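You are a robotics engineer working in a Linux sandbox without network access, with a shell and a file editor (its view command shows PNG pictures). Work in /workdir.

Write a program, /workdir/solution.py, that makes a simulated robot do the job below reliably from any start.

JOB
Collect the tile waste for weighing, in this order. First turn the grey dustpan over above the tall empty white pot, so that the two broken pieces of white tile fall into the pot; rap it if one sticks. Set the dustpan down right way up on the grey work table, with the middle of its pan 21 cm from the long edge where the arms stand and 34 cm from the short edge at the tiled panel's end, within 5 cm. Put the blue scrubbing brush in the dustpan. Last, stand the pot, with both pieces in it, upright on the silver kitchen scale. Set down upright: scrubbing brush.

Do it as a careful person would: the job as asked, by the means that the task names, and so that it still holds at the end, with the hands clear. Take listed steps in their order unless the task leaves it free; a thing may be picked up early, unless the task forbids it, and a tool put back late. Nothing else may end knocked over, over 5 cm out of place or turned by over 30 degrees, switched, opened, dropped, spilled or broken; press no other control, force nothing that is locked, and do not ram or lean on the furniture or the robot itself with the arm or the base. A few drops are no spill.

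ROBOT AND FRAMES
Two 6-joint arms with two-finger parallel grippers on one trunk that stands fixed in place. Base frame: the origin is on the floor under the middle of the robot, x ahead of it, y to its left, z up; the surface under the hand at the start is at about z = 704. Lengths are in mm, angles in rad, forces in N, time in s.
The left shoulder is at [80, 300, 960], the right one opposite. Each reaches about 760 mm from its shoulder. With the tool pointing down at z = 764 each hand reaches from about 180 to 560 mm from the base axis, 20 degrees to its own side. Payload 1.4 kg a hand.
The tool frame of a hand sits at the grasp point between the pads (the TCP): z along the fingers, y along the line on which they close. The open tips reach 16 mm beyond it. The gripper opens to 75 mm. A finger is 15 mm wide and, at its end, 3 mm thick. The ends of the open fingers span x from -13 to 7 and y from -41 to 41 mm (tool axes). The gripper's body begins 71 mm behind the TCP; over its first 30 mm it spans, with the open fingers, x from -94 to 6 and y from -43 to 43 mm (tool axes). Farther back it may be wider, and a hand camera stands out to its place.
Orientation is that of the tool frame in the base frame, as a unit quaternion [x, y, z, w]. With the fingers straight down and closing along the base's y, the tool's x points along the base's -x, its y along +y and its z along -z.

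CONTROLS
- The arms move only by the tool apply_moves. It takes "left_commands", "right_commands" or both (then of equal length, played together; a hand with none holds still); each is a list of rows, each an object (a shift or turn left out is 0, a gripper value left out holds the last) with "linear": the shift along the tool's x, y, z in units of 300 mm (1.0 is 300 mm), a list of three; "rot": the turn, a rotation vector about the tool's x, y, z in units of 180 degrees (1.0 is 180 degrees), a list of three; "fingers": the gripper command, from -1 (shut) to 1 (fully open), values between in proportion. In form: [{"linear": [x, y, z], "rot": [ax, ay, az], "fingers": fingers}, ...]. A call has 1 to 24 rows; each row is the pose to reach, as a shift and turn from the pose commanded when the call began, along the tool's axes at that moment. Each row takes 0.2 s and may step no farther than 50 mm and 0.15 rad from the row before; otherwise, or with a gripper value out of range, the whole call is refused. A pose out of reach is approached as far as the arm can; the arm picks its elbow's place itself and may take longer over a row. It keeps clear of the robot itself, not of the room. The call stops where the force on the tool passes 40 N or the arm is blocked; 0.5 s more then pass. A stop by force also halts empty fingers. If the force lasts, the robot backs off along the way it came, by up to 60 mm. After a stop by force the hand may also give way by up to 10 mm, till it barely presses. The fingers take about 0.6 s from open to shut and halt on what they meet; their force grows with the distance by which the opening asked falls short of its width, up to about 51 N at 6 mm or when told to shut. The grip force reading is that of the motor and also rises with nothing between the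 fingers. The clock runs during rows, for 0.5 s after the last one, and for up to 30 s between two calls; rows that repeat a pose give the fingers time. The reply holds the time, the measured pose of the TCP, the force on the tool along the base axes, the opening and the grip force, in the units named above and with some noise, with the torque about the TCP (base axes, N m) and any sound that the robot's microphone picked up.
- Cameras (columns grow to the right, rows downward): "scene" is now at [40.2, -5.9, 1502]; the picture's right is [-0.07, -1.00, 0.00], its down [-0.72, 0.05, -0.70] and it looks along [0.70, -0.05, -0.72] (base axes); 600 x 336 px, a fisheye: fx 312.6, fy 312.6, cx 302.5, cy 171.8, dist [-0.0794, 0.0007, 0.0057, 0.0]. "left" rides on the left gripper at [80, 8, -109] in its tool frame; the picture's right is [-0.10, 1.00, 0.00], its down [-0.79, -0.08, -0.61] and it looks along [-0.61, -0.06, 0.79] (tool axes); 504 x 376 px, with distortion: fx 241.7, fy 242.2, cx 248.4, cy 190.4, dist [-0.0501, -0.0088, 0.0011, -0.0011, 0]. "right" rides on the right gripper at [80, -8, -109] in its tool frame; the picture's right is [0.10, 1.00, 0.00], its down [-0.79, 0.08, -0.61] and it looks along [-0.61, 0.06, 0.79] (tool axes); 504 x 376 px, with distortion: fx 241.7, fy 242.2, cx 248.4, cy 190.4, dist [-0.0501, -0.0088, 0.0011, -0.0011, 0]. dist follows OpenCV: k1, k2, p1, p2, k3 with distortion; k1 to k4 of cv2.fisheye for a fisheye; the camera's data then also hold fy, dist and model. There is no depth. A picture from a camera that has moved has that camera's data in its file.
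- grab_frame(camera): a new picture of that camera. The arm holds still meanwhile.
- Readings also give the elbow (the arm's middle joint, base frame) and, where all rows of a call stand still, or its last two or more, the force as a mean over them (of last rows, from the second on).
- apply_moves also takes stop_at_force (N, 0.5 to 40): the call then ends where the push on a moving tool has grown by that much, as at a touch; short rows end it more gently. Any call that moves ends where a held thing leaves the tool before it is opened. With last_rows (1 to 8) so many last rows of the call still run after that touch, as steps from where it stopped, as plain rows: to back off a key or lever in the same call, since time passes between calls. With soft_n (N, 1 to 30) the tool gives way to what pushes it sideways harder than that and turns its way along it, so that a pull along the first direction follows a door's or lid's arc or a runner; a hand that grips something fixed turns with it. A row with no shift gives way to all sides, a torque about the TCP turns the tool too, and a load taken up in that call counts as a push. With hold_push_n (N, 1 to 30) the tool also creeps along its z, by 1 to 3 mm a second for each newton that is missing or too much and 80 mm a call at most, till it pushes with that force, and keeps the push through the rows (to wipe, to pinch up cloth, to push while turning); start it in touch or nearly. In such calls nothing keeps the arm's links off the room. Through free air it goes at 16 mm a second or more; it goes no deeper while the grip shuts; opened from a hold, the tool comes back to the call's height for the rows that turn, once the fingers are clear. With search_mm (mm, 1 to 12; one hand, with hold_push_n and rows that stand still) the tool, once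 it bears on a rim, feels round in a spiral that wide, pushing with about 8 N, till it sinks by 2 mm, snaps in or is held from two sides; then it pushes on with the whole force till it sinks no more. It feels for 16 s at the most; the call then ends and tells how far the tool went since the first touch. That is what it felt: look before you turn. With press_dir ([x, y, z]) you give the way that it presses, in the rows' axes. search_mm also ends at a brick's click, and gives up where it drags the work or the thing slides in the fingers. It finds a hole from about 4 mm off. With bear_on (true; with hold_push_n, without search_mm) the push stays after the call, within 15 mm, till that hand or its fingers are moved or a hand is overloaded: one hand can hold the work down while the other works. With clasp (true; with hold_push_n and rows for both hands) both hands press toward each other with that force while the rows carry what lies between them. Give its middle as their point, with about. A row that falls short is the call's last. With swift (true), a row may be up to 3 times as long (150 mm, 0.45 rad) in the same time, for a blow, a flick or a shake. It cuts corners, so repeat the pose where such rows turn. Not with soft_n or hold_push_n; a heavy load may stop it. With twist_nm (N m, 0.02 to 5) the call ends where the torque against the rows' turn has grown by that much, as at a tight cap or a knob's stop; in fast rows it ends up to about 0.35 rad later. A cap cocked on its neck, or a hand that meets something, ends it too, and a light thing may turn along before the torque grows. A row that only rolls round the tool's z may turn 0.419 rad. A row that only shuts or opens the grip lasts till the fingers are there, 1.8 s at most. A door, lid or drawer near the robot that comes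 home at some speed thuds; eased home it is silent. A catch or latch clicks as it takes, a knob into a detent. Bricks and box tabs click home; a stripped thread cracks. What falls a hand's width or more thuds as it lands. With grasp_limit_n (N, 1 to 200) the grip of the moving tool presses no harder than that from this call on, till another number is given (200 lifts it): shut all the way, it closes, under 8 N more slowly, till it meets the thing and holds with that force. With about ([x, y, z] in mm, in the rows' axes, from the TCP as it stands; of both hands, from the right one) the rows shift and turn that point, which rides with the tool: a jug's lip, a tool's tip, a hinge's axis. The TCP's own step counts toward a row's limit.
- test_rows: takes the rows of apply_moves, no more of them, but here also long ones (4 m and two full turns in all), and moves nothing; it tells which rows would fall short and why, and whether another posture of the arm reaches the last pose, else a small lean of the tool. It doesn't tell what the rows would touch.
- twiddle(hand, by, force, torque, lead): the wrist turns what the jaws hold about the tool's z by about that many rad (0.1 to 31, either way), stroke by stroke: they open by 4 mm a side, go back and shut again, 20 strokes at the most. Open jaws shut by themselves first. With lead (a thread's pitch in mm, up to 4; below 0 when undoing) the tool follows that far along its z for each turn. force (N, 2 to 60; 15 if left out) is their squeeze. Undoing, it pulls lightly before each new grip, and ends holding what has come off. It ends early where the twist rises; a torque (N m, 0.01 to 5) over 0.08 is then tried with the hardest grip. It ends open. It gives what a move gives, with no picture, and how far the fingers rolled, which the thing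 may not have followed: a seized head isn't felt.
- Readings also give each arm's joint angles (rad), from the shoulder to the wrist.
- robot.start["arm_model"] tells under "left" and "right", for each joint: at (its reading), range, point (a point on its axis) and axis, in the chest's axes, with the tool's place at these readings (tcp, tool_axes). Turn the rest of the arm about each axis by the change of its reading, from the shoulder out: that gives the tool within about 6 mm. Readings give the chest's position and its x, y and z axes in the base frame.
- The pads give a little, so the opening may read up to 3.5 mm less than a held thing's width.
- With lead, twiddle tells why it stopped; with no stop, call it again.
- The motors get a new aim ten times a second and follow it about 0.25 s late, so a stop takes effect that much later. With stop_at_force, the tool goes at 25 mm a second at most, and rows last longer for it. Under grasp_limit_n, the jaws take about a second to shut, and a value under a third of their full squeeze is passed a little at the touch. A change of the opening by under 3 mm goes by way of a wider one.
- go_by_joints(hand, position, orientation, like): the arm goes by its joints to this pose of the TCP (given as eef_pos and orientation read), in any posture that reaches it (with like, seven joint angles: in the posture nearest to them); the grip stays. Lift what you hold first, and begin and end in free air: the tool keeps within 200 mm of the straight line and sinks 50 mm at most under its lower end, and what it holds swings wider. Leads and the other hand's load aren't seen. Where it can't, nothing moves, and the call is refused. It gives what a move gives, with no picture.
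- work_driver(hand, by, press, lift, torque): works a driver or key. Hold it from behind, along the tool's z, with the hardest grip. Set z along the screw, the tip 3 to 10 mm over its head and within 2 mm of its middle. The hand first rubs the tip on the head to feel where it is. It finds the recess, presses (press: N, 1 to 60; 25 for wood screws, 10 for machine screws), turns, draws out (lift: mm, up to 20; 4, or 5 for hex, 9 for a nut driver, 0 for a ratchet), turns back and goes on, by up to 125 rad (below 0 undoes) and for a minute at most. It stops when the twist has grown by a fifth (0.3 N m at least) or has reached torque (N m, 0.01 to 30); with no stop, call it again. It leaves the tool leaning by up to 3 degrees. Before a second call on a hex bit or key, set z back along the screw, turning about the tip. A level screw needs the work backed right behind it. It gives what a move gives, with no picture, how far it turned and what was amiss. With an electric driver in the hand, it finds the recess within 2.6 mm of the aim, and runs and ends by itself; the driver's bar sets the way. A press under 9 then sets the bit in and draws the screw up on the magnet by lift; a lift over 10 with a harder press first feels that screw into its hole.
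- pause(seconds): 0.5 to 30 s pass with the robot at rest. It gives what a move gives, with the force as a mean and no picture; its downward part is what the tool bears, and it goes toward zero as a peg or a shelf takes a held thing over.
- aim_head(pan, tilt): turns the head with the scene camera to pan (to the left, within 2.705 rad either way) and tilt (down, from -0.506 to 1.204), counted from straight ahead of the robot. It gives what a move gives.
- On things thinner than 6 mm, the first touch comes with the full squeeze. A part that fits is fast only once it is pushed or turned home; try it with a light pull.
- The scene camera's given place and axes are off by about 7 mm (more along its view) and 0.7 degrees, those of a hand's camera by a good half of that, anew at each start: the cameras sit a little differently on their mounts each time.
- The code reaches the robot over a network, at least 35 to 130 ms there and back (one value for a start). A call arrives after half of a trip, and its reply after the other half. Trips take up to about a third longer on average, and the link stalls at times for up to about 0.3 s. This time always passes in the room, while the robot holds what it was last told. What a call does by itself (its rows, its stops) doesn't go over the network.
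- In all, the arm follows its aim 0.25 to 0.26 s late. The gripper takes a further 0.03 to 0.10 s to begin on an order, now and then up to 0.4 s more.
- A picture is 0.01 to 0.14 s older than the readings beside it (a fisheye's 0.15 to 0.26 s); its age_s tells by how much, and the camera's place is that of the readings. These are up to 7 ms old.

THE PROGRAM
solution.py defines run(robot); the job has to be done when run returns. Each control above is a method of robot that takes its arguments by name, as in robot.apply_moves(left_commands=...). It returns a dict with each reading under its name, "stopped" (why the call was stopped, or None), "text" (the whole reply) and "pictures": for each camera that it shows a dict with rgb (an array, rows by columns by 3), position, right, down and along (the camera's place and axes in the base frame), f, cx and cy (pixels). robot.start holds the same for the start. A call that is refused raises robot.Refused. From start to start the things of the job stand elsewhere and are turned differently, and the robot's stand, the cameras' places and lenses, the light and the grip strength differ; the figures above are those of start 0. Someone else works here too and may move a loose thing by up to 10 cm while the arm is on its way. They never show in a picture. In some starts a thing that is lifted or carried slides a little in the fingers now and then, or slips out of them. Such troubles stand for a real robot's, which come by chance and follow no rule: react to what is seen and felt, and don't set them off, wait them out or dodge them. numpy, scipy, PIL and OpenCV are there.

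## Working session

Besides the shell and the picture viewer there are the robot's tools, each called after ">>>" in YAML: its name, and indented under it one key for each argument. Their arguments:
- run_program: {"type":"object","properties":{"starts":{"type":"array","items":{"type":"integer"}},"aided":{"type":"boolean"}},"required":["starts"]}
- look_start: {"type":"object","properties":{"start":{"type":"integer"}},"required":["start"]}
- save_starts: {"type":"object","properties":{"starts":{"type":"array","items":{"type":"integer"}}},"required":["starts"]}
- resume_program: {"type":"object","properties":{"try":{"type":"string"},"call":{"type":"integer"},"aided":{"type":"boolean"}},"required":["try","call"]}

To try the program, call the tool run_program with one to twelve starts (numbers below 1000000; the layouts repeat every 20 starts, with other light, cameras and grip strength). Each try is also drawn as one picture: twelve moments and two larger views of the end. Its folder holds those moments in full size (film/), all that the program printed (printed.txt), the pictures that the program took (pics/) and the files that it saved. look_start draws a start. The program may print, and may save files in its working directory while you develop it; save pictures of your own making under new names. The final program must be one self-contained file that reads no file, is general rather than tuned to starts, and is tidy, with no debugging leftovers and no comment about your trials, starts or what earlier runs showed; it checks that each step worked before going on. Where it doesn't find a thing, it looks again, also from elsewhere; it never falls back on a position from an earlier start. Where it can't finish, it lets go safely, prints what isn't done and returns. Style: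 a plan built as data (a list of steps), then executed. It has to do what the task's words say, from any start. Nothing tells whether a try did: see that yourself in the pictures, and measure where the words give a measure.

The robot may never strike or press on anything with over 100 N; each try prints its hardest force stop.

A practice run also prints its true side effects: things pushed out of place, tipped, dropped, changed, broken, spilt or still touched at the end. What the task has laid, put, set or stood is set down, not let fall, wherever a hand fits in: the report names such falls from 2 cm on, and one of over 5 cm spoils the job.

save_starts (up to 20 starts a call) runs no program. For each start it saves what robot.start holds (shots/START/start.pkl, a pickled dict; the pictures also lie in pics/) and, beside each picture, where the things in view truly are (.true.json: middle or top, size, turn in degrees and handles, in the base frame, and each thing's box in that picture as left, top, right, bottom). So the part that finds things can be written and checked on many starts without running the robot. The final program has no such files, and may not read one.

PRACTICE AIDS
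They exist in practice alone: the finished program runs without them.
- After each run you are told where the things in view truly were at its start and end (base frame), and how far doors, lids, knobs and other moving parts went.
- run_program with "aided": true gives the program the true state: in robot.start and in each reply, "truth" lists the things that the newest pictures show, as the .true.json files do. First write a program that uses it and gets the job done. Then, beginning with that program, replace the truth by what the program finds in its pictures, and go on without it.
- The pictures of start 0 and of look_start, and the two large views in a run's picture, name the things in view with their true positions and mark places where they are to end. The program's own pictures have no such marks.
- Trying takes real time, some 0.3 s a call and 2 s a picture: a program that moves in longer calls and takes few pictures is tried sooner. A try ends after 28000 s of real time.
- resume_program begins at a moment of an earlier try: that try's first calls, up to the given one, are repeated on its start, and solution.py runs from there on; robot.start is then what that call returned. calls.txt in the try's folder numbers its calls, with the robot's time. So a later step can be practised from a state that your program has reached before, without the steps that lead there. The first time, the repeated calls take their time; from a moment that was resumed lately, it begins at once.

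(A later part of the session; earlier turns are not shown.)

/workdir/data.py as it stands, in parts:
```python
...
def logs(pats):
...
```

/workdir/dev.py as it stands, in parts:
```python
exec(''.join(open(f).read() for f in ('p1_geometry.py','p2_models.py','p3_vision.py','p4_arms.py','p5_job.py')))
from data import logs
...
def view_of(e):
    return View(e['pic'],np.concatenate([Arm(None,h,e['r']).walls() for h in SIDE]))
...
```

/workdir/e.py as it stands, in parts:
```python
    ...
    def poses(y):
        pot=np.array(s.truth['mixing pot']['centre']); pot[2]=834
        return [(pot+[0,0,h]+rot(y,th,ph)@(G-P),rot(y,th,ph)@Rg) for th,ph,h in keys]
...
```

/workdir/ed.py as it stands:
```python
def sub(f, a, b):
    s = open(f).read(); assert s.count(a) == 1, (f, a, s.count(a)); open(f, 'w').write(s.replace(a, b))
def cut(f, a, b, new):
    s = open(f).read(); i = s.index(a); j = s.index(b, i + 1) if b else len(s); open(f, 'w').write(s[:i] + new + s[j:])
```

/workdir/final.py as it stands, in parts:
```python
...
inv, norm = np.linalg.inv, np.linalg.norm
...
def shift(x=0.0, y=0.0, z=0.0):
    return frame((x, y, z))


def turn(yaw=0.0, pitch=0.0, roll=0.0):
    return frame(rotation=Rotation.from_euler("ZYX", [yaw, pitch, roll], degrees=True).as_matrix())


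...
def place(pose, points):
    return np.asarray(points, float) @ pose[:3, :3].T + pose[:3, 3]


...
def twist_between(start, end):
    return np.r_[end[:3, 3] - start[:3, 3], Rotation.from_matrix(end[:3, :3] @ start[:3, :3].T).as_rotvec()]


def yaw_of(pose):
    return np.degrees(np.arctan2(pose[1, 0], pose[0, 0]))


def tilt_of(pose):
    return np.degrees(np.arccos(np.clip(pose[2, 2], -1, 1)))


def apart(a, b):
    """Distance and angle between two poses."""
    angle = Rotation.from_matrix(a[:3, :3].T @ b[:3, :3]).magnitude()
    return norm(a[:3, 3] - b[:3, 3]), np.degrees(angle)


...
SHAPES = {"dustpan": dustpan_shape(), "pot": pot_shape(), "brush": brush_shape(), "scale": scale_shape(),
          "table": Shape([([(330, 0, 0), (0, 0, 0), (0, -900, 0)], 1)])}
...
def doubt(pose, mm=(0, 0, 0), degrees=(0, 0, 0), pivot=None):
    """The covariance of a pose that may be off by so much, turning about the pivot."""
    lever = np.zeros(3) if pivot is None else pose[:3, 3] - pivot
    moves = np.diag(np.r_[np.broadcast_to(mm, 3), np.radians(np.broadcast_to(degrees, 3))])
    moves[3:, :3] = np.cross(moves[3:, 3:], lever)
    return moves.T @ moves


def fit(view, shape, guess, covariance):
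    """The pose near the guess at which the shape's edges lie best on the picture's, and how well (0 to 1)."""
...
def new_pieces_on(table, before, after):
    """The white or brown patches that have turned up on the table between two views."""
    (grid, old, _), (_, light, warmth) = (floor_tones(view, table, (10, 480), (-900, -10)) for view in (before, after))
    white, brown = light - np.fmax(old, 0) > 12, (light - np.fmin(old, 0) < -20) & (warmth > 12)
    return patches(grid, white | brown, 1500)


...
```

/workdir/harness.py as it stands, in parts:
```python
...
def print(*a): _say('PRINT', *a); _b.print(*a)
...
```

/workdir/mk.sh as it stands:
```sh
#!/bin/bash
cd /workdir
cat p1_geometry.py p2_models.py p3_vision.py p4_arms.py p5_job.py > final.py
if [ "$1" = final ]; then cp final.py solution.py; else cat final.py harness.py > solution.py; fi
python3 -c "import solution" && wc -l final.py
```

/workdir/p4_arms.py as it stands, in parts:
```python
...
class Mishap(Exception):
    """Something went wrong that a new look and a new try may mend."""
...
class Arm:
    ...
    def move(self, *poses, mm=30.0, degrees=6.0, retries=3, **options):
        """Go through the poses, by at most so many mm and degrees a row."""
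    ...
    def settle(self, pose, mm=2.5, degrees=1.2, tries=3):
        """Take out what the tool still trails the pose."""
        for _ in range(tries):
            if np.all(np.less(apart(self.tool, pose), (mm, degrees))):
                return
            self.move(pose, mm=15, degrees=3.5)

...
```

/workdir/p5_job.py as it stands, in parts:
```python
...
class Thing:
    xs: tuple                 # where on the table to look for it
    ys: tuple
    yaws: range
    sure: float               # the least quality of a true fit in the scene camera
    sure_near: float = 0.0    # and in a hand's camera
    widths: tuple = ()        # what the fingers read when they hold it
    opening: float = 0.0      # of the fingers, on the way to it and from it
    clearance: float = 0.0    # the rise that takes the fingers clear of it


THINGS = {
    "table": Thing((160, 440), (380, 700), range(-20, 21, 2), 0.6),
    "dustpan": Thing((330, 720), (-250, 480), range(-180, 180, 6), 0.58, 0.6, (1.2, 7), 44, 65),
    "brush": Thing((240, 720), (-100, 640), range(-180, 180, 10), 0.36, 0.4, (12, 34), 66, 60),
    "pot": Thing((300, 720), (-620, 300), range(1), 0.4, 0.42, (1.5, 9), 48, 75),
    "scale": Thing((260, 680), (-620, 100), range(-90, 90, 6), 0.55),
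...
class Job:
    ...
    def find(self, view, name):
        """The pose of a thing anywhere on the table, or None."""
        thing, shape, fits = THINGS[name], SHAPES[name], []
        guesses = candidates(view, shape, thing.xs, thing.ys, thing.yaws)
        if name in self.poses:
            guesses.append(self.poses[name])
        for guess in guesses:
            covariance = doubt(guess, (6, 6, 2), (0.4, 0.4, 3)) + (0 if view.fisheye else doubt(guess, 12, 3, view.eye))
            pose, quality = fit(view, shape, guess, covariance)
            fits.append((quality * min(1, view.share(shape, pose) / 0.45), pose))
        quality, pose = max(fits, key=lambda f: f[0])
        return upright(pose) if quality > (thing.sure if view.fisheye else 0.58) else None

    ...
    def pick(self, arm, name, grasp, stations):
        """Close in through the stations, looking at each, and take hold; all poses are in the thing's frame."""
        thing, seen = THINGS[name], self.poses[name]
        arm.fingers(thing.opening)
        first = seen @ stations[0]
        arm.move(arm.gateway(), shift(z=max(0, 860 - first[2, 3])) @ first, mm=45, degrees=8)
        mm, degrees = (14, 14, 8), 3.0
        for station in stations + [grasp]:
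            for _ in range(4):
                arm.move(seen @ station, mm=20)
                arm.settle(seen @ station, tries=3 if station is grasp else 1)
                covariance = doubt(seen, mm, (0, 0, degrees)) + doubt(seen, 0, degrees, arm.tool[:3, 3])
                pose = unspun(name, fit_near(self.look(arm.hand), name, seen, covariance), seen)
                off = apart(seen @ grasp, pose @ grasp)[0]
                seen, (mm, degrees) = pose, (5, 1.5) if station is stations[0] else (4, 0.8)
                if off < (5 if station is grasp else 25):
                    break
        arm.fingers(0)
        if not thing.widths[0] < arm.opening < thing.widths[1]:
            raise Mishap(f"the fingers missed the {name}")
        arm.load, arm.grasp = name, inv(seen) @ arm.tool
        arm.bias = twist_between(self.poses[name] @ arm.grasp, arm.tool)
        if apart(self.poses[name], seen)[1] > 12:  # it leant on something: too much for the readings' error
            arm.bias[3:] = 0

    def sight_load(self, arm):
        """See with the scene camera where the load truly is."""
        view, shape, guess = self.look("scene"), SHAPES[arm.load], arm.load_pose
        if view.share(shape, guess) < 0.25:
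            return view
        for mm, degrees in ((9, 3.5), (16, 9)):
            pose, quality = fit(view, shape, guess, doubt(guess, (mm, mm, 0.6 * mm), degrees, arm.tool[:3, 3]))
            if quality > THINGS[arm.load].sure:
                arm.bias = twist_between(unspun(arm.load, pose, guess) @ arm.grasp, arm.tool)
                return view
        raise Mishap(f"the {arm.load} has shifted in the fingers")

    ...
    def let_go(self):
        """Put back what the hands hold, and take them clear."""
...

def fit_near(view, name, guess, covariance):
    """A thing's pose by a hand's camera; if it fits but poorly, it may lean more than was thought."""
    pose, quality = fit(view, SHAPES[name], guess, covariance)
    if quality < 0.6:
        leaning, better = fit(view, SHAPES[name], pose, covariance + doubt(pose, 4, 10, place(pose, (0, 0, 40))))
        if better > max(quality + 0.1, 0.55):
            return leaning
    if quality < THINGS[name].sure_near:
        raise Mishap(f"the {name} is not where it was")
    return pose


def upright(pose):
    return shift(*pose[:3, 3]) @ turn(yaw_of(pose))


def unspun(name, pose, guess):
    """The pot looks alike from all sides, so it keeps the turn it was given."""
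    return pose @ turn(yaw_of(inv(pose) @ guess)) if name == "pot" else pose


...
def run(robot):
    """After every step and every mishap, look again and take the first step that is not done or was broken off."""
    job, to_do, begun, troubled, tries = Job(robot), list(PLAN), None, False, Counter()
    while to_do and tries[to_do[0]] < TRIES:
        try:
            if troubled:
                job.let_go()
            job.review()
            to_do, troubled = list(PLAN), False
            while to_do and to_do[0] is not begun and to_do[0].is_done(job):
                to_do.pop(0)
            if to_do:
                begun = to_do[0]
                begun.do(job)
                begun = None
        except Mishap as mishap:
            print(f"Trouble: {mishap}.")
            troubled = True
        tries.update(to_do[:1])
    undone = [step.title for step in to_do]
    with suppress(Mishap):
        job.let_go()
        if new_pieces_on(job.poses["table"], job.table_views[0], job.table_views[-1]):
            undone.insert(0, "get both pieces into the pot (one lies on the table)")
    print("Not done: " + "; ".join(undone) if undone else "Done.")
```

View /workdir/pics/a.png

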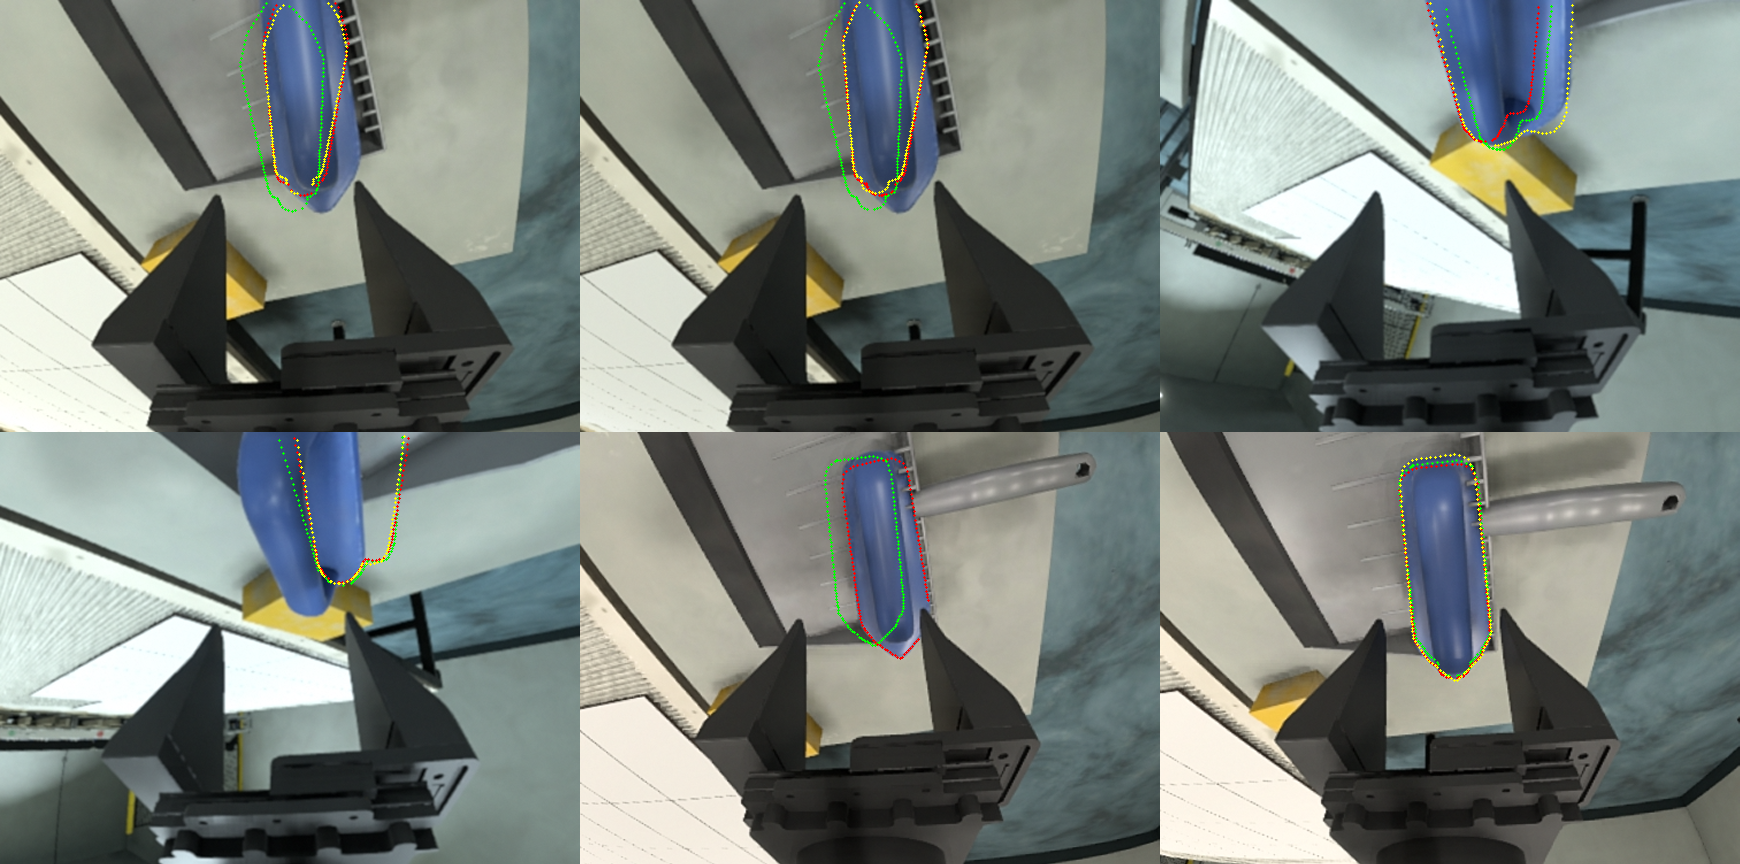

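```bash
cd /workdir && cat > e8.py <<'E'
from ed import *
f='p5_job.py'
sub(f,'''        if name in self.poses:
            guesses.append(self.poses[name])
''','''        if name == "brush":  # its two ends look much alike
            guesses.append(guesses[0] @ turn(180))
        if name in self.poses:
            guesses.append(self.poses[name])
''')
cut(f,'                arm.move(seen @ station, mm=20)','                covariance = doubt(seen','''                target = righted(seen, grasp) @ station
                arm.move(target, mm=20)
                arm.settle(target, tries=3 if station is grasp else 1)
''')
cut(f,'        arm.load, arm.grasp = name, inv(seen)','    def sight_load','''        arm.load, arm.grasp = name, inv(righted(seen, grasp)) @ arm.tool
        arm.bias = twist_between(self.poses[name] @ arm.grasp, arm.tool)

''')
sub(f,'''def unspun(''','''def righted(pose, grasp):
    """A thing that leans on something is taken as if it stood upright with the grasp at the same place."""
    if tilt_of(pose) < 12:
        return pose
    return shift(*((pose - upright(pose)) @ grasp)[:3, 3]) @ upright(pose)


def unspun(''')
cut(f,'    undone = [step.title',None,'''    if to_do:
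        with suppress(Mishap):
            job.let_go()
        print("Not done:", "; ".join(step.title for step in to_do))
    elif new_pieces_on(job.poses["table"], *job.table_views):
        print("Not done: a piece of tile lies on the table, not in the pot")
    else:
        print("Done.")
''')
E
python3 e8.py && ./mk.sh && cat > x21.py <<'E'
from dev import *
import itertools
sh=SHAPES['brush']; th=THINGS['brush']; n=bad=0; gaps=[]
for e in logs(['031*','030*','029*','028*','027*']):
    if e['cam']!='scene' or not e['tag'].endswith('survey') or 'scrubbing brush' not in e['truth']: continue
    d=e['truth']['scrubbing brush']; F=[f for f in e['fits'] if f[0]=='brush']
    if d['tilt']>30 or not F: continue
    v=view_of(e); v.eye=e['eye']; g=F[0][1]; R=[(F[0][3],F[0][4]),fit(v,sh,g@turn(180),F[0][2])]
    R.sort(key=lambda r:abs((yaw_of(r[0])-d['yaw']+180)%360-180)); gaps.append(R[0][1]-R[1][1])
    if gaps[-1]<.05 or d['tilt']>3: print(e['id'],d['tilt'],'right %.2f wrong %.2f'%(R[0][1],R[1][1]),'first was',round(abs((yaw_of(F[0][3])-d['yaw']+180)%360-180)))
np.set_printoptions(precision=2); print(len(gaps),np.percentile(gaps,[0,5,50]))
E
python3 x21.py | awk -F: '!(c[$1]++>1)'
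```

```text
1021 final.py
031_start145:21 22 right 0.52 wrong 0.62 first was 176
031_start145:23 22 right 0.56 wrong 0.61 first was 176
031_start146:18 17 right 0.52 wrong 0.46 first was 180
031_start146:21 17 right 0.52 wrong 0.47 first was 1
031_start149:24 17 right 0.53 wrong 0.47 first was 4
029_start1:10 24 right 0.49 wrong 0.40 first was 0
029_start13:0 0 right 0.64 wrong 0.60 first was 0
029_start13:5 0 right 0.66 wrong 0.63 first was 0
029_start21:11 18 right 0.70 wrong 0.58 first was 0
028_start125:0 0 right 0.64 wrong 0.59 first was 0
028_start133:0 0 right 0.60 wrong 0.57 first was 178
147 [-0.11  0.03  0.2 ]
```

```bash
cd /workdir && cat > e8.py <<'E'
from ed import *
f='p5_job.py'
sub(f,'''        if name == "brush":  # its two ends look much alike
            guesses.append(guesses[0] @ turn(180))
''','''        guesses += [guesses[0] @ turn(yaw) for yaw in thing.alike]
''')
sub(f,'''    clearance: float = 0.0    # the rise that takes the fingers clear of it
''','''    clearance: float = 0.0    # the rise that takes the fingers clear of it
    alike: tuple = ()         # turns after which it looks much the same from afar
''')
sub(f,'(12, 34), 66, 60),','(12, 34), 66, 60, (180,)),')
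cut(f,'def fit_near(','def upright','''def fit_near(view, name, guess, covariance):
    """A thing's pose by a hand's camera; if it fits but poorly, it may lean or lie the other way round."""
    pose, quality = fit(view, SHAPES[name], guess, covariance)
    wider = covariance + doubt(guess, 4, 10, place(guess, (0, 0, 40)))
    for yaw in (0, *THINGS[name].alike):
        if quality < 0.6:
            other, better = fit(view, SHAPES[name], guess @ turn(yaw), wider)
            if better > max(quality + 0.1, 0.55):
                pose, quality = other @ turn(-yaw), better
    if quality < THINGS[name].sure_near:
        raise Mishap(f"the {name} is not where it was")
    return pose


''')
E
python3 e8.py && ./mk.sh && cat > x22.py <<'E'
import dev
from dev import *
_fit=fit; Q=[]
def spy(*a): r=_fit(*a); Q.append(round(r[1],2)); return r
dev.fit=spy; seen={}
for e in logs(['031*','028*','027*']):
    if e['cam']=='scene' or not e['fits'] or 'search' in e['tag']: continue
    n,g,c,p,q=e['fits'][0]
    if q>=.6 or seen.get(e['id'][:12]+n,0)>1: continue
    if n=='pot' and q>.45:
        if hash(e['id'])%3: continue
    seen[e['id'][:12]+n]=seen.get(e['id'][:12]+n,0)+1
    Q.clear(); v=view_of(e)
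    try: P=fit_near(v,n,g,c); r=f'tilt {tilt_of(P):.0f} moved {apart(P,p)[0]:.0f}'
    except Mishap: r='lost'
    d=e['known'].get({'brush':'scrubbing brush','pot':'mixing pot'}.get(n,n)); print(e['id'],n,'true tilt',d['tilt'],*Q,r)
E
python3 x22.py
```

```text
1023 final.py
031_start143:2 pot true tilt 0 0.12 0.17 lost
031_start143:28 brush true tilt 62 0.41 0.43 0.35 tilt 1 moved 0
031_start143:29 brush true tilt 62 0.34 0.49 0.26 lost
031_start145:15 brush true tilt 0 0.08 0.08 0.06 lost
031_start145:18 brush true tilt 0 0.56 0.65 0.2 tilt 9 moved 0
031_start146:19 brush true tilt 17 0.36 0.58 0.66 tilt 30 moved 38
031_start146:20 brush true tilt 17 0.25 0.55 0.37 lost
031_start147:20 brush true tilt 106 0.3 0.57 0.4 tilt 22 moved 16
031_start147:22 brush true tilt 106 0.33 0.56 0.41 tilt 22 moved 17
031_start149:26 brush true tilt 17 0.6 0.71 tilt 20 moved 1
031_start149:27 brush true tilt 17 0.58 0.62 0.31 tilt 20 moved 0
031_start150:2 pot true tilt 0 0.06 0.22 lost
031_start150:4 pot true tilt 0 0.23 0.68 tilt 6 moved 15
031_start150:31 brush true tilt 106 0.26 0.49 0.43 lost
031_start150:33 brush true tilt 106 0.28 0.55 0.44 lost
031_start152:2 pot true tilt 0 0.58 0.58 tilt 2 moved 0
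031_start152:29 brush true tilt 114 0.21 0.36 0.36 lost
031_start152:31 brush true tilt 114 0.36 0.35 0.38 lost
028_start123:2 pot true tilt 0 0.58 0.59 tilt 3 moved 0
028_start128:26 brush true tilt 0 0.6 0.59 0.37 tilt 4 moved 0
028_start128:27 brush true tilt 0 0.58 0.57 0.39 tilt 4 moved 0
028_start130:2 pot true tilt 0 0.06 0.05 lost
028_start130:6 pot true tilt 0 0.58 0.58 tilt 5 moved 0
028_start130:26 brush true tilt 0 0.6 0.58 0.3 tilt 3 moved 0
028_start133:22 brush true tilt 0 0.0 0.0 0.11 lost
027_start119:17 brush true tilt 0 0.03 0.29 0.21 lost
027_start123:24 brush true tilt 0 0.55 0.56 0.25 tilt 8 moved 0
027_start123:29 brush true tilt 0 0.57 0.59 0.25 tilt 8 moved 0
```

```bash
cd /workdir && ./mk.sh && cp final.py old/final_032.py
```

```text
1023 final.py
```

>>> run_program:
  starts: [160,161,162,163,164,165,166,167,168,169,170,171]
  aided: true

```text
start 160: the program ran to its end; ended at 181 s after 110 calls; force stops 0; side effects: none; picture: runs/032_start160/film.png
truly, at the start (base frame, mm): dustpan middle [442.0, 205.0, 736.0], turned 0.0 degrees; mixing pot middle [442.0, -35.0, 769.0], turned -3.0 degrees; broken tile piece middle [550.0, 162.0, 714.0], turned -90.0 degrees; broken tile piece middle [462.0, 170.0, 711.0], turned -90.0 degrees; work table front strip top [380.0, -20.0, 704.0], turned -90.0 degrees; scrubbing brush middle [342.0, 474.0, 746.0], turned -160.0 degrees; dustpan top [480.0, 205.0, 709.0], turned 0.0 degrees; kitchen scale pan top [398.0, -265.0, 722.0], turned -90.0 degrees; kitchen scale middle [380.0, -265.0, 713.0], turned -90.0 degrees; kitchen scale tare button middle [294.0, -320.0, 723.0], slid to -0.0 (shut 0.0, open 2.0); rubber mallet middle [600.0, -175.0, 733.0],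 turned -87.0 degrees; tiling sponge middle [630.0, 475.0, 727.0]; notched spreader middle [600.0, -574.0, 739.0], turned -86.0 degrees; suction lifter middle [380.0, -690.0, 760.0], turned -90.0 degrees
truly, at the end (base frame, mm): dustpan middle [419.0, 240.0, 736.0], turned -1.0 degrees; mixing pot middle [410.0, -270.0, 787.0], turned -35.0 degrees; broken tile piece middle [414.0, -279.0, 730.0], turned 173.0 degrees; broken tile piece middle [400.0, -278.0, 737.0], turned -150.0 degrees; work table front strip top [380.0, -20.0, 704.0], turned -90.0 degrees; scrubbing brush middle [454.0, 246.0, 750.0], turned -90.0 degrees; dustpan top [457.0, 240.0, 709.0], turned -1.0 degrees; lifter lever middle [359.0, -690.0, 766.0], turned to 48.0 degrees (shut 48.0, open 0.0); suction lifter middle [380.0, -690.0, 760.0], turned -90.0 degrees; grout float middle [380.0, -870.0, 739.0], turned -98.0 degrees
truly, parts that move: kitchen scale tare button slides from 0 (shut) to 2 (open) mm: -0 at the start, -0 to -0 on the way, -0 at the end; lifter lever turns from 48 (shut) to 0 (open) degrees: 48 at the start, 48 to 48 on the way, 48 at the end
Done.

start 161: the program ran to its end; ended at 207 s after 122 calls; force stops 0; side effects: none; picture: runs/032_start161/film.png
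truly, at the start (base frame, mm): dustpan middle [542.0, 70.0, 736.0], turned 0.0 degrees; mixing pot middle [516.0, -196.0, 769.0], turned -126.0 degrees; broken tile piece middle [650.0, 27.0, 714.0], turned -90.0 degrees; broken tile piece middle [562.0, 35.0, 711.0], turned -90.0 degrees; work table front strip top [480.0, -70.0, 704.0], turned -90.0 degrees; scrubbing brush middle [520.0, 443.0, 746.0], turned 116.0 degrees; dustpan top [580.0, 70.0, 709.0], turned 0.0 degrees; kitchen scale pan top [498.0, -400.0, 722.0], turned -90.0 degrees; kitchen scale middle [480.0, -400.0, 713.0], turned -90.0 degrees; kitchen scale tare button middle [394.0, -455.0, 723.0], slid to -0.0 (shut 0.0, open 2.0); rubber mallet middle [700.0, -310.0, 733.0], turned -87.0 degrees; tiling sponge middle [730.0, 425.0, 727.0]
truly, at the end (base frame, mm): dustpan middle [517.0, 187.0, 736.0], turned 0.0 degrees; mixing pot middle [504.0, -406.0, 787.0], turned -157.0 degrees; work table front strip top [480.0, -70.0, 704.0], turned -90.0 degrees; scrubbing brush middle [570.0, 188.0, 750.0], turned 90.0 degrees; dustpan top [554.0, 187.0, 709.0], turned 0.0 degrees; kitchen scale pan top [498.0, -400.0, 722.0], turned -90.0 degrees; kitchen scale tare button middle [394.0, -455.0, 723.0], slid to -0.0 (shut 0.0, open 2.0); lifter lever middle [459.0, -740.0, 766.0], turned to 48.0 degrees (shut 48.0, open 0.0); suction lifter middle [480.0, -740.0, 760.0], turned -90.0 degrees; kitchen scale middle [480.0, -400.0, 713.0], turned -90.0 degrees
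truly, parts that move: kitchen scale tare button slides from 0 (shut) to 2 (open) mm: -0 at the start, -0 to -0 on the way, -0 at the end; lifter lever turns from 48 (shut) to 0 (open) degrees: 48 at the start, 48 to 48 on the way, 48 at the end
Done.

start 162: the program ran to its end; ended at 173 s after 107 calls; force stops 0; side effects: none; picture: runs/032_start162/film.png
truly, at the start (base frame, mm): dustpan middle [442.0, 148.0, 736.0], turned 0.0 degrees; mixing pot middle [438.0, -151.0, 769.0], turned 176.0 degrees; broken tile piece middle [550.0, 105.0, 714.0], turned -90.0 degrees; broken tile piece middle [462.0, 113.0, 711.0], turned -90.0 degrees; work table front strip top [380.0, -70.0, 704.0], turned -90.0 degrees; scrubbing brush middle [320.0, 444.0, 746.0], turned -31.0 degrees; dustpan top [480.0, 148.0, 709.0], turned 0.0 degrees; kitchen scale pan top [398.0, -322.0, 722.0], turned -90.0 degrees; kitchen scale middle [380.0, -322.0, 713.0], turned -90.0 degrees; kitchen scale tare button middle [294.0, -377.0, 723.0], slid to -0.0 (shut 0.0, open 2.0); rubber mallet middle [600.0, -232.0, 733.0], turned -87.0 degrees; tiling sponge middle [630.0, 425.0, 727.0]; notched spreader middle [600.0, -624.0, 739.0], turned -86.0 degrees
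truly, at the end (base frame, mm): dustpan middle [416.0, 191.0, 736.0], turned -1.0 degrees; mixing pot middle [405.0, -329.0, 787.0], turned 133.0 degrees; broken tile piece middle [413.0, -341.0, 730.0], turned -154.0 degrees; work table front strip top [380.0, -70.0, 704.0], turned -90.0 degrees; scrubbing brush middle [458.0, 189.0, 750.0], turned -74.0 degrees; dustpan top [454.0, 191.0, 709.0], turned -1.0 degrees; lifter lever middle [359.0, -740.0, 766.0], turned to 48.0 degrees (shut 48.0, open 0.0); suction lifter middle [380.0, -740.0, 760.0], turned -90.0 degrees; kitchen scale middle [380.0, -322.0, 713.0], turned -90.0 degrees; notched spreader middle [600.0, -624.0, 739.0], turned -86.0 degrees; grout float middle [380.0, -920.0, 739.0], turned -98.0 degrees
truly, parts that move: kitchen scale tare button slides from 0 (shut) to 2 (open) mm: -0 at the start, -0 to -0 on the way, -0 at the end; lifter lever turns from 48 (shut) to 0 (open) degrees: 48 at the start, 48 to 48 on the way, 48 at the end
Done.

start 163: the program ran to its end; ended at 209 s after 132 calls; force stops 0; side effects: none; picture: runs/032_start163/film.png
truly, at the start (base frame, mm): dustpan middle [542.0, 15.0, 736.0], turned 0.0 degrees; mixing pot middle [500.0, -222.0, 769.0], turned 32.0 degrees; broken tile piece middle [650.0, -28.0, 714.0], turned -90.0 degrees; broken tile piece middle [562.0, -20.0, 711.0], turned -90.0 degrees; work table front strip top [480.0, -120.0, 704.0], turned -90.0 degrees; scrubbing brush middle [478.0, 392.0, 746.0], turned -26.0 degrees; dustpan top [580.0, 15.0, 709.0], turned 0.0 degrees; kitchen scale pan top [498.0, -455.0, 722.0], turned -90.0 degrees; kitchen scale middle [480.0, -455.0, 713.0], turned -90.0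 degrees; kitchen scale tare button middle [394.0, -510.0, 723.0], slid to -0.0 (shut 0.0, open 2.0); rubber mallet middle [700.0, -365.0, 733.0], turned -87.0 degrees; tiling sponge middle [730.0, 375.0, 727.0]
truly, at the end (base frame, mm): dustpan middle [524.0, 138.0, 736.0], turned 0.0 degrees; mixing pot middle [510.0, -467.0, 787.0], turned -3.0 degrees; work table front strip top [480.0, -120.0, 704.0], turned -90.0 degrees; scrubbing brush middle [572.0, 136.0, 750.0], turned -58.0 degrees; dustpan top [562.0, 138.0, 709.0], turned 0.0 degrees; kitchen scale pan top [498.0, -455.0, 722.0], turned -90.0 degrees; kitchen scale tare button middle [394.0, -510.0, 723.0], slid to -0.0 (shut 0.0, open 2.0); kitchen scale middle [480.0, -455.0, 713.0], turned -90.0 degrees; lifter lever middle [459.0, -790.0, 766.0], turned to 48.0 degrees (shut 48.0, open 0.0); suction lifter middle [480.0, -790.0, 760.0], turned -90.0 degrees
truly, parts that move: kitchen scale tare button slides from 0 (shut) to 2 (open) mm: -0 at the start, -0 to -0 on the way, -0 at the end; lifter lever turns from 48 (shut) to 0 (open) degrees: 48 at the start, 48 to 48 on the way, 48 at the end
Done.

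start 164: the program ran to its end; ended at 167 s after 98 calls; force stops 0; side effects: none; picture: runs/032_start164/film.png
truly, at the start (base frame, mm): dustpan middle [476.0, 150.0, 736.0], turned 0.0 degrees; mixing pot middle [442.0, -82.0, 769.0], turned 146.0 degrees; broken tile piece middle [584.0, 107.0, 714.0], turned -90.0 degrees; broken tile piece middle [496.0, 115.0, 711.0], turned -90.0 degrees; work table front strip top [380.0, -20.0, 704.0], turned -90.0 degrees; scrubbing brush middle [354.0, 495.0, 746.0], turned 179.0 degrees; dustpan top [514.0, 150.0, 709.0], turned 0.0 degrees; kitchen scale pan top [432.0, -320.0, 722.0], turned -90.0 degrees; kitchen scale middle [414.0, -320.0, 713.0], turned -90.0 degrees; kitchen scale tare button middle [328.0, -375.0, 723.0], slid to -0.0 (shut 0.0, open 2.0); rubber mallet middle [634.0, -230.0, 733.0], turned -87.0 degrees; tiling sponge middle [630.0, 475.0, 727.0]; notched spreader middle [600.0, -574.0, 739.0], turned -86.0 degrees; suction lifter middle [380.0, -690.0, 760.0], turned -90.0 degrees
truly, at the end (base frame, mm): dustpan middle [416.0, 235.0, 736.0], turned -1.0 degrees; mixing pot middle [445.0, -329.0, 787.0], turned 118.0 degrees; work table front strip top [380.0, -20.0, 704.0], turned -90.0 degrees; scrubbing brush middle [461.0, 236.0, 750.0], turned -91.0 degrees; dustpan top [454.0, 235.0, 709.0], turned -1.0 degrees; lifter lever middle [359.0, -690.0, 766.0], turned to 48.0 degrees (shut 48.0, open 0.0); suction lifter middle [380.0, -690.0, 760.0], turned -90.0 degrees; grout float middle [380.0, -870.0, 739.0], turned -98.0 degrees; kitchen scale middle [414.0, -320.0, 713.0], turned -90.0 degrees
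truly, parts that move: kitchen scale tare button slides from 0 (shut) to 2 (open) mm: -0 at the start, -0 to -0 on the way, -0 at the end; lifter lever turns from 48 (shut) to 0 (open) degrees: 48 at the start, 48 to 48 on the way, 48 at the end
Done.

start 165: the program ran to its end; ended at 167 s after 100 calls; force stops 0; side effects: none; picture: runs/032_start165/film.png
truly, at the start (base frame, mm): dustpan middle [442.0, 256.0, 736.0], turned 0.0 degrees; mixing pot middle [429.0, -19.0, 769.0], turned -42.0 degrees; broken tile piece middle [550.0, 213.0, 714.0], turned -90.0 degrees; broken tile piece middle [462.0, 221.0, 711.0], turned -90.0 degrees; work table front strip top [380.0, -20.0, 704.0], turned -90.0 degrees; scrubbing brush middle [503.0, 505.0, 746.0], turned 85.0 degrees; dustpan top [480.0, 256.0, 709.0], turned 0.0 degrees; kitchen scale pan top [398.0, -214.0, 722.0], turned -90.0 degrees; kitchen scale middle [380.0, -214.0, 713.0], turned -90.0 degrees; kitchen scale tare button middle [294.0, -269.0, 723.0], slid to -0.0 (shut 0.0, open 2.0); rubber mallet middle [600.0, -124.0, 733.0], turned -87.0 degrees; tiling sponge middle [630.0, 475.0, 727.0]; notched spreader middle [600.0, -574.0, 739.0], turned -86.0 degrees; suction lifter middle [380.0, -690.0, 760.0], turned -90.0 degrees
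truly, at the end (base frame, mm): dustpan middle [415.0, 237.0, 736.0], turned -1.0 degrees; mixing pot middle [403.0, -219.0, 787.0], turned -59.0 degrees; broken tile piece middle [411.0, -216.0, 730.0], turned 125.0 degrees; broken tile piece middle [389.0, -221.0, 737.0], turned -55.0 degrees; work table front strip top [380.0, -20.0, 704.0], turned -90.0 degrees; scrubbing brush middle [457.0, 238.0, 750.0], turned 87.0 degrees; dustpan top [453.0, 236.0, 709.0], turned -1.0 degrees; lifter lever middle [359.0, -690.0, 766.0], turned to 48.0 degrees (shut 48.0, open 0.0); suction lifter middle [380.0, -690.0, 760.0], turned -90.0 degrees; grout float middle [380.0, -870.0, 739.0], turned -98.0 degrees; notched spreader middle [600.0, -574.0, 739.0], turned -86.0 degrees
truly, parts that move: kitchen scale tare button slides from 0 (shut) to 2 (open) mm: -0 at the start, -0 to -0 on the way, -0 at the end; lifter lever turns from 48 (shut) to 0 (open) degrees: 48 at the start, 48 to 48 on the way, 48 at the end
Done.

start 166: the program ran to its end; ended at 178 s after 104 calls; force stops 0; side effects: none; picture: runs/032_start166/film.png
truly, at the start (base frame, mm): dustpan middle [542.0, 197.0, 736.0], turned 0.0 degrees; mixing pot middle [498.0, -72.0, 769.0], turned 143.0 degrees; broken tile piece middle [650.0, 154.0, 714.0], turned -90.0 degrees; broken tile piece middle [562.0, 162.0, 711.0], turned -90.0 degrees; work table front strip top [480.0, -70.0, 704.0], turned -90.0 degrees; scrubbing brush middle [509.0, 456.0, 746.0], turned 118.0 degrees; dustpan top [580.0, 197.0, 709.0], turned 0.0 degrees; kitchen scale pan top [498.0, -273.0, 722.0], turned -90.0 degrees; kitchen scale tare button middle [394.0, -328.0, 723.0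], slid to -0.0 (shut 0.0, open 2.0); kitchen scale middle [480.0, -273.0, 713.0], turned -90.0 degrees; rubber mallet middle [700.0, -183.0, 733.0], turned -87.0 degrees; tiling sponge middle [730.0, 425.0, 727.0]
truly, at the end (base frame, mm): dustpan middle [519.0, 189.0, 736.0], turned -1.0 degrees; mixing pot middle [511.0, -277.0, 787.0], turned 120.0 degrees; broken tile piece middle [479.0, -165.0, 719.0], turned -76.0 degrees; work table front strip top [480.0, -70.0, 704.0], turned -90.0 degrees; scrubbing brush middle [569.0, 186.0, 750.0], turned 89.0 degrees; dustpan top [557.0, 188.0, 709.0], turned -1.0 degrees; lifter lever middle [459.0, -740.0, 766.0], turned to 48.0 degrees (shut 48.0, open 0.0); suction lifter middle [480.0, -740.0, 760.0], turned -90.0 degrees
truly, parts that move: kitchen scale tare button slides from 0 (shut) to 2 (open) mm: -0 at the start, -0 to -0 on the way, -0 at the end; lifter lever turns from 48 (shut) to 0 (open) degrees: 48 at the start, 48 to 48 on the way, 48 at the end
Not done: a piece of tile lies on the table, not in the pot

start 167: the program ran to its end; ended at 195 s after 113 calls; force stops 0; side effects: none; picture: runs/032_start167/film.png
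truly, at the start (base frame, mm): dustpan middle [475.0, 100.0, 736.0], turned 0.0 degrees; mixing pot middle [436.0, -132.0, 769.0], turned 167.0 degrees; broken tile piece middle [583.0, 57.0, 714.0], turned -90.0 degrees; broken tile piece middle [495.0, 65.0, 711.0], turned -90.0 degrees; work table front strip top [380.0, -70.0, 704.0], turned -90.0 degrees; scrubbing brush middle [329.0, 386.0, 746.0], turned -167.0 degrees; dustpan top [513.0, 100.0, 709.0], turned 0.0 degrees; kitchen scale pan top [431.0, -370.0, 722.0], turned -90.0 degrees; kitchen scale middle [413.0, -370.0, 713.0], turned -90.0 degrees; kitchen scale tare button middle [327.0, -425.0, 723.0], slid to -0.0 (shut 0.0, open 2.0); rubber mallet middle [633.0, -280.0, 733.0], turned -87.0 degrees; tiling sponge middle [630.0, 425.0, 727.0]; notched spreader middle [600.0, -624.0, 739.0], turned -86.0 degrees
truly, at the end (base frame, mm): dustpan middle [417.0, 182.0, 736.0], turned 0.0 degrees; mixing pot middle [442.0, -379.0, 787.0], turned 127.0 degrees; broken tile piece middle [474.0, -401.0, 756.0], turned -68.0 degrees; work table front strip top [380.0, -70.0, 704.0], turned -90.0 degrees; scrubbing brush middle [455.0, 189.0, 750.0], turned -90.0 degrees; dustpan top [455.0, 182.0, 709.0], turned 0.0 degrees; lifter lever middle [359.0, -740.0, 766.0], turned to 48.0 degrees (shut 48.0, open 0.0); suction lifter middle [380.0, -740.0, 760.0], turned -90.0 degrees; kitchen scale middle [413.0, -370.0, 713.0], turned -90.0 degrees; notched spreader middle [600.0, -624.0, 739.0], turned -86.0 degrees
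truly, parts that move: kitchen scale tare button slides from 0 (shut) to 2 (open) mm: -0 at the start, -0 to -0 on the way, -0 at the end; lifter lever turns from 48 (shut) to 0 (open) degrees: 48 at the start, 48 to 48 on the way, 48 at the end
Trouble: the brush is not where it was.
Done.

start 168: the program ran to its end; ended at 206 s after 126 calls; force stops 0; side effects: none; picture: runs/032_start168/film.png
truly, at the start (base frame, mm): dustpan middle [507.0, 50.0, 736.0], turned 0.0 degrees; mixing pot middle [448.0, -222.0, 769.0], turned 39.0 degrees; broken tile piece middle [615.0, 7.0, 714.0], turned -90.0 degrees; broken tile piece middle [527.0, 15.0, 711.0], turned -90.0 degrees; work table front strip top [480.0, -120.0, 704.0], turned -90.0 degrees; scrubbing brush middle [554.0, 377.0, 746.0], turned 155.0 degrees; dustpan top [545.0, 50.0, 709.0], turned 0.0 degrees; kitchen scale pan top [463.0, -420.0, 722.0], turned -90.0 degrees; kitchen scale middle [445.0, -420.0, 713.0], turned -90.0 degrees; kitchen scale tare button middle [359.0, -475.0, 723.0], slid to -0.0 (shut 0.0, open 2.0); rubber mallet middle [665.0, -330.0, 733.0], turned -87.0 degrees; tiling sponge middle [730.0, 375.0, 727.0]
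truly, at the end (base frame, mm): dustpan middle [522.0, 141.0, 736.0], turned -1.0 degrees; mixing pot middle [466.0, -426.0, 787.0], turned 25.0 degrees; work table front strip top [480.0, -120.0, 704.0], turned -90.0 degrees; scrubbing brush middle [572.0, 136.0, 750.0], turned 89.0 degrees; dustpan top [560.0, 141.0, 709.0], turned -1.0 degrees; kitchen scale pan top [463.0, -420.0, 722.0], turned -90.0 degrees; kitchen scale tare button middle [359.0, -475.0, 723.0], slid to -0.0 (shut 0.0, open 2.0); kitchen scale middle [445.0, -420.0, 713.0], turned -90.0 degrees; lifter lever middle [459.0, -790.0, 766.0], turned to 48.0 degrees (shut 48.0, open 0.0); suction lifter middle [480.0, -790.0, 760.0], turned -90.0 degrees
truly, parts that move: kitchen scale tare button slides from 0 (shut) to 2 (open) mm: -0 at the start, -0 to -0 on the way, -0 at the end; lifter lever turns from 48 (shut) to 0 (open) degrees: 48 at the start, 48 to 48 on the way, 48 at the end
Done.

start 169: the program ran to its end; ended at 220 s after 132 calls; force stops 0; side effects: none; picture: runs/032_start169/film.png
truly, at the start (base frame, mm): dustpan middle [527.0, 100.0, 736.0], turned 0.0 degrees; mixing pot middle [522.0, -185.0, 769.0], turned 5.0 degrees; broken tile piece middle [635.0, 57.0, 714.0], turned -90.0 degrees; broken tile piece middle [547.0, 65.0, 711.0], turned -90.0 degrees; work table front strip top [430.0, -70.0, 704.0], turned -90.0 degrees; scrubbing brush middle [413.0, 446.0, 746.0], turned 59.0 degrees; dustpan top [565.0, 100.0, 709.0], turned 0.0 degrees; kitchen scale pan top [483.0, -370.0, 722.0], turned -90.0 degrees; kitchen scale middle [465.0, -370.0, 713.0], turned -90.0 degrees; kitchen scale tare button middle [379.0, -425.0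, 723.0], slid to -0.0 (shut 0.0, open 2.0); rubber mallet middle [685.0, -280.0, 733.0], turned -87.0 degrees; tiling sponge middle [680.0, 425.0, 727.0]; notched spreader middle [650.0, -624.0, 739.0], turned -86.0 degrees
truly, at the end (base frame, mm): dustpan middle [467.0, 187.0, 736.0], turned -1.0 degrees; mixing pot middle [491.0, -374.0, 787.0], turned -27.0 degrees; work table front strip top [430.0, -70.0, 704.0], turned -90.0 degrees; scrubbing brush middle [502.0, 193.0, 750.0], turned 89.0 degrees; dustpan top [505.0, 187.0, 709.0], turned -1.0 degrees; kitchen scale pan top [483.0, -370.0, 722.0], turned -90.0 degrees; lifter lever middle [409.0, -740.0, 766.0], turned to 48.0 degrees (shut 48.0, open 0.0); kitchen scale tare button middle [379.0, -425.0, 723.0], slid to -0.0 (shut 0.0, open 2.0); suction lifter middle [430.0, -740.0, 760.0], turned -90.0 degrees; kitchen scale middle [465.0, -370.0, 713.0], turned -90.0 degrees
truly, parts that move: kitchen scale tare button slides from 0 (shut) to 2 (open) mm: -0 at the start, -0 to -0 on the way, -0 at the end; lifter lever turns from 48 (shut) to 0 (open) degrees: 48 at the start, 48 to 48 on the way, 48 at the end
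Done.

start 170: the program ran to its end; ended at 357 s after 185 calls; force stops 0; side effects: brush tipped; picture: runs/032_start170/film.png
truly, at the start (base frame, mm): dustpan middle [492.0, 84.0, 736.0], turned 0.0 degrees; mixing pot middle [493.0, -184.0, 769.0], turned -103.0 degrees; broken tile piece middle [600.0, 41.0, 714.0], turned -90.0 degrees; broken tile piece middle [512.0, 49.0, 711.0], turned -90.0 degrees; work table front strip top [430.0, -120.0, 704.0], turned -90.0 degrees; scrubbing brush middle [445.0, 402.0, 746.0], turned -156.0 degrees; dustpan top [530.0, 84.0, 709.0], turned 0.0 degrees; kitchen scale pan top [448.0, -386.0, 722.0], turned -90.0 degrees; kitchen scale middle [430.0, -386.0, 713.0], turned -90.0 degrees; kitchen scale tare button middle [344.0, -441.0, 723.0], slid to -0.0 (shut 0.0, open 2.0); rubber mallet middle [650.0, -296.0, 733.0], turned -87.0 degrees; tiling sponge middle [680.0, 375.0, 727.0]
truly, at the end (base frame, mm): dustpan middle [470.0, 141.0, 736.0], turned -1.0 degrees; mixing pot middle [443.0, -133.0, 769.0], turned -97.0 degrees; broken tile piece middle [488.0, -131.0, 739.0], turned -33.0 degrees; scrubbing brush middle [582.0, 379.0, 730.0], turned -34.0 degrees; dustpan top [508.0, 141.0, 709.0], turned -1.0 degrees; kitchen scale pan top [448.0, -386.0, 722.0], turned -90.0 degrees; kitchen scale tare button middle [344.0, -441.0, 723.0], slid to -0.0 (shut 0.0, open 2.0); lifter lever middle [409.0, -790.0, 766.0], turned to 48.0 degrees (shut 48.0, open 0.0); kitchen scale middle [430.0, -386.0, 713.0], turned -90.0 degrees; suction lifter middle [430.0, -790.0, 760.0], turned -90.0 degrees
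truly, parts that move: kitchen scale tare button slides from 0 (shut) to 2 (open) mm: -0 at the start, -0 to -0 on the way, -0 at the end; lifter lever turns from 48 (shut) to 0 (open) degrees: 48 at the start, 48 to 48 on the way, 48 at the end
Trouble: the brush left the fingers.
Trouble: the brush is not where it was.
Trouble: the brush is not where it was.
Trouble: the brush is not where it was.
Trouble: the brush is not where it was.
Trouble: the brush is not where it was.
Trouble: the brush is not where it was.
Trouble: the brush is not where it was.
Not done: put the brush in the dustpan; stand the pot on the scale

start 171: the program ran to its end; ended at 172 s after 99 calls; force stops 0; side effects: none; picture: runs/032_start171/film.png
truly, at the start (base frame, mm): dustpan middle [492.0, 197.0, 736.0], turned 0.0 degrees; mixing pot middle [478.0, -55.0, 769.0], turned -155.0 degrees; broken tile piece middle [600.0, 154.0, 714.0], turned -90.0 degrees; broken tile piece middle [512.0, 162.0, 711.0], turned -90.0 degrees; work table front strip top [430.0, -20.0, 704.0], turned -90.0 degrees; scrubbing brush middle [388.0, 485.0, 746.0], turned 135.0 degrees; dustpan top [530.0, 197.0, 709.0], turned 0.0 degrees; kitchen scale pan top [448.0, -273.0, 722.0], turned -90.0 degrees; kitchen scale tare button middle [344.0, -328.0, 723.0], slid to -0.0 (shut 0.0, open 2.0); kitchen scale middle [430.0, -273.0, 713.0], turned -90.0 degrees; rubber mallet middle [650.0, -183.0, 733.0], turned -87.0 degrees; tiling sponge middle [680.0, 475.0, 727.0]; notched spreader middle [650.0, -574.0, 739.0], turned -86.0 degrees; lifter lever middle [409.0, -690.0, 766.0], turned to 48.0 degrees (shut 48.0, open 0.0); suction lifter middle [430.0, -690.0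, 760.0], turned -90.0 degrees
truly, at the end (base frame, mm): dustpan middle [467.0, 247.0, 736.0], turned 0.0 degrees; mixing pot middle [456.0, -277.0, 787.0], turned -179.0 degrees; work table front strip top [430.0, -20.0, 704.0], turned -90.0 degrees; scrubbing brush middle [502.0, 253.0, 750.0], turned 90.0 degrees; dustpan top [505.0, 247.0, 709.0], turned 0.0 degrees; lifter lever middle [409.0, -690.0, 766.0], turned to 48.0 degrees (shut 48.0, open 0.0); suction lifter middle [430.0, -690.0, 760.0], turned -90.0 degrees; grout float middle [430.0, -870.0, 739.0], turned -98.0 degrees
truly, parts that move: kitchen scale tare button slides from 0 (shut) to 2 (open) mm: -0 at the start, -0 to -0 on the way, -0 at the end; lifter lever turns from 48 (shut) to 0 (open) degrees: 48 at the start, 48 to 48 on the way, 48 at the end
Done.
```

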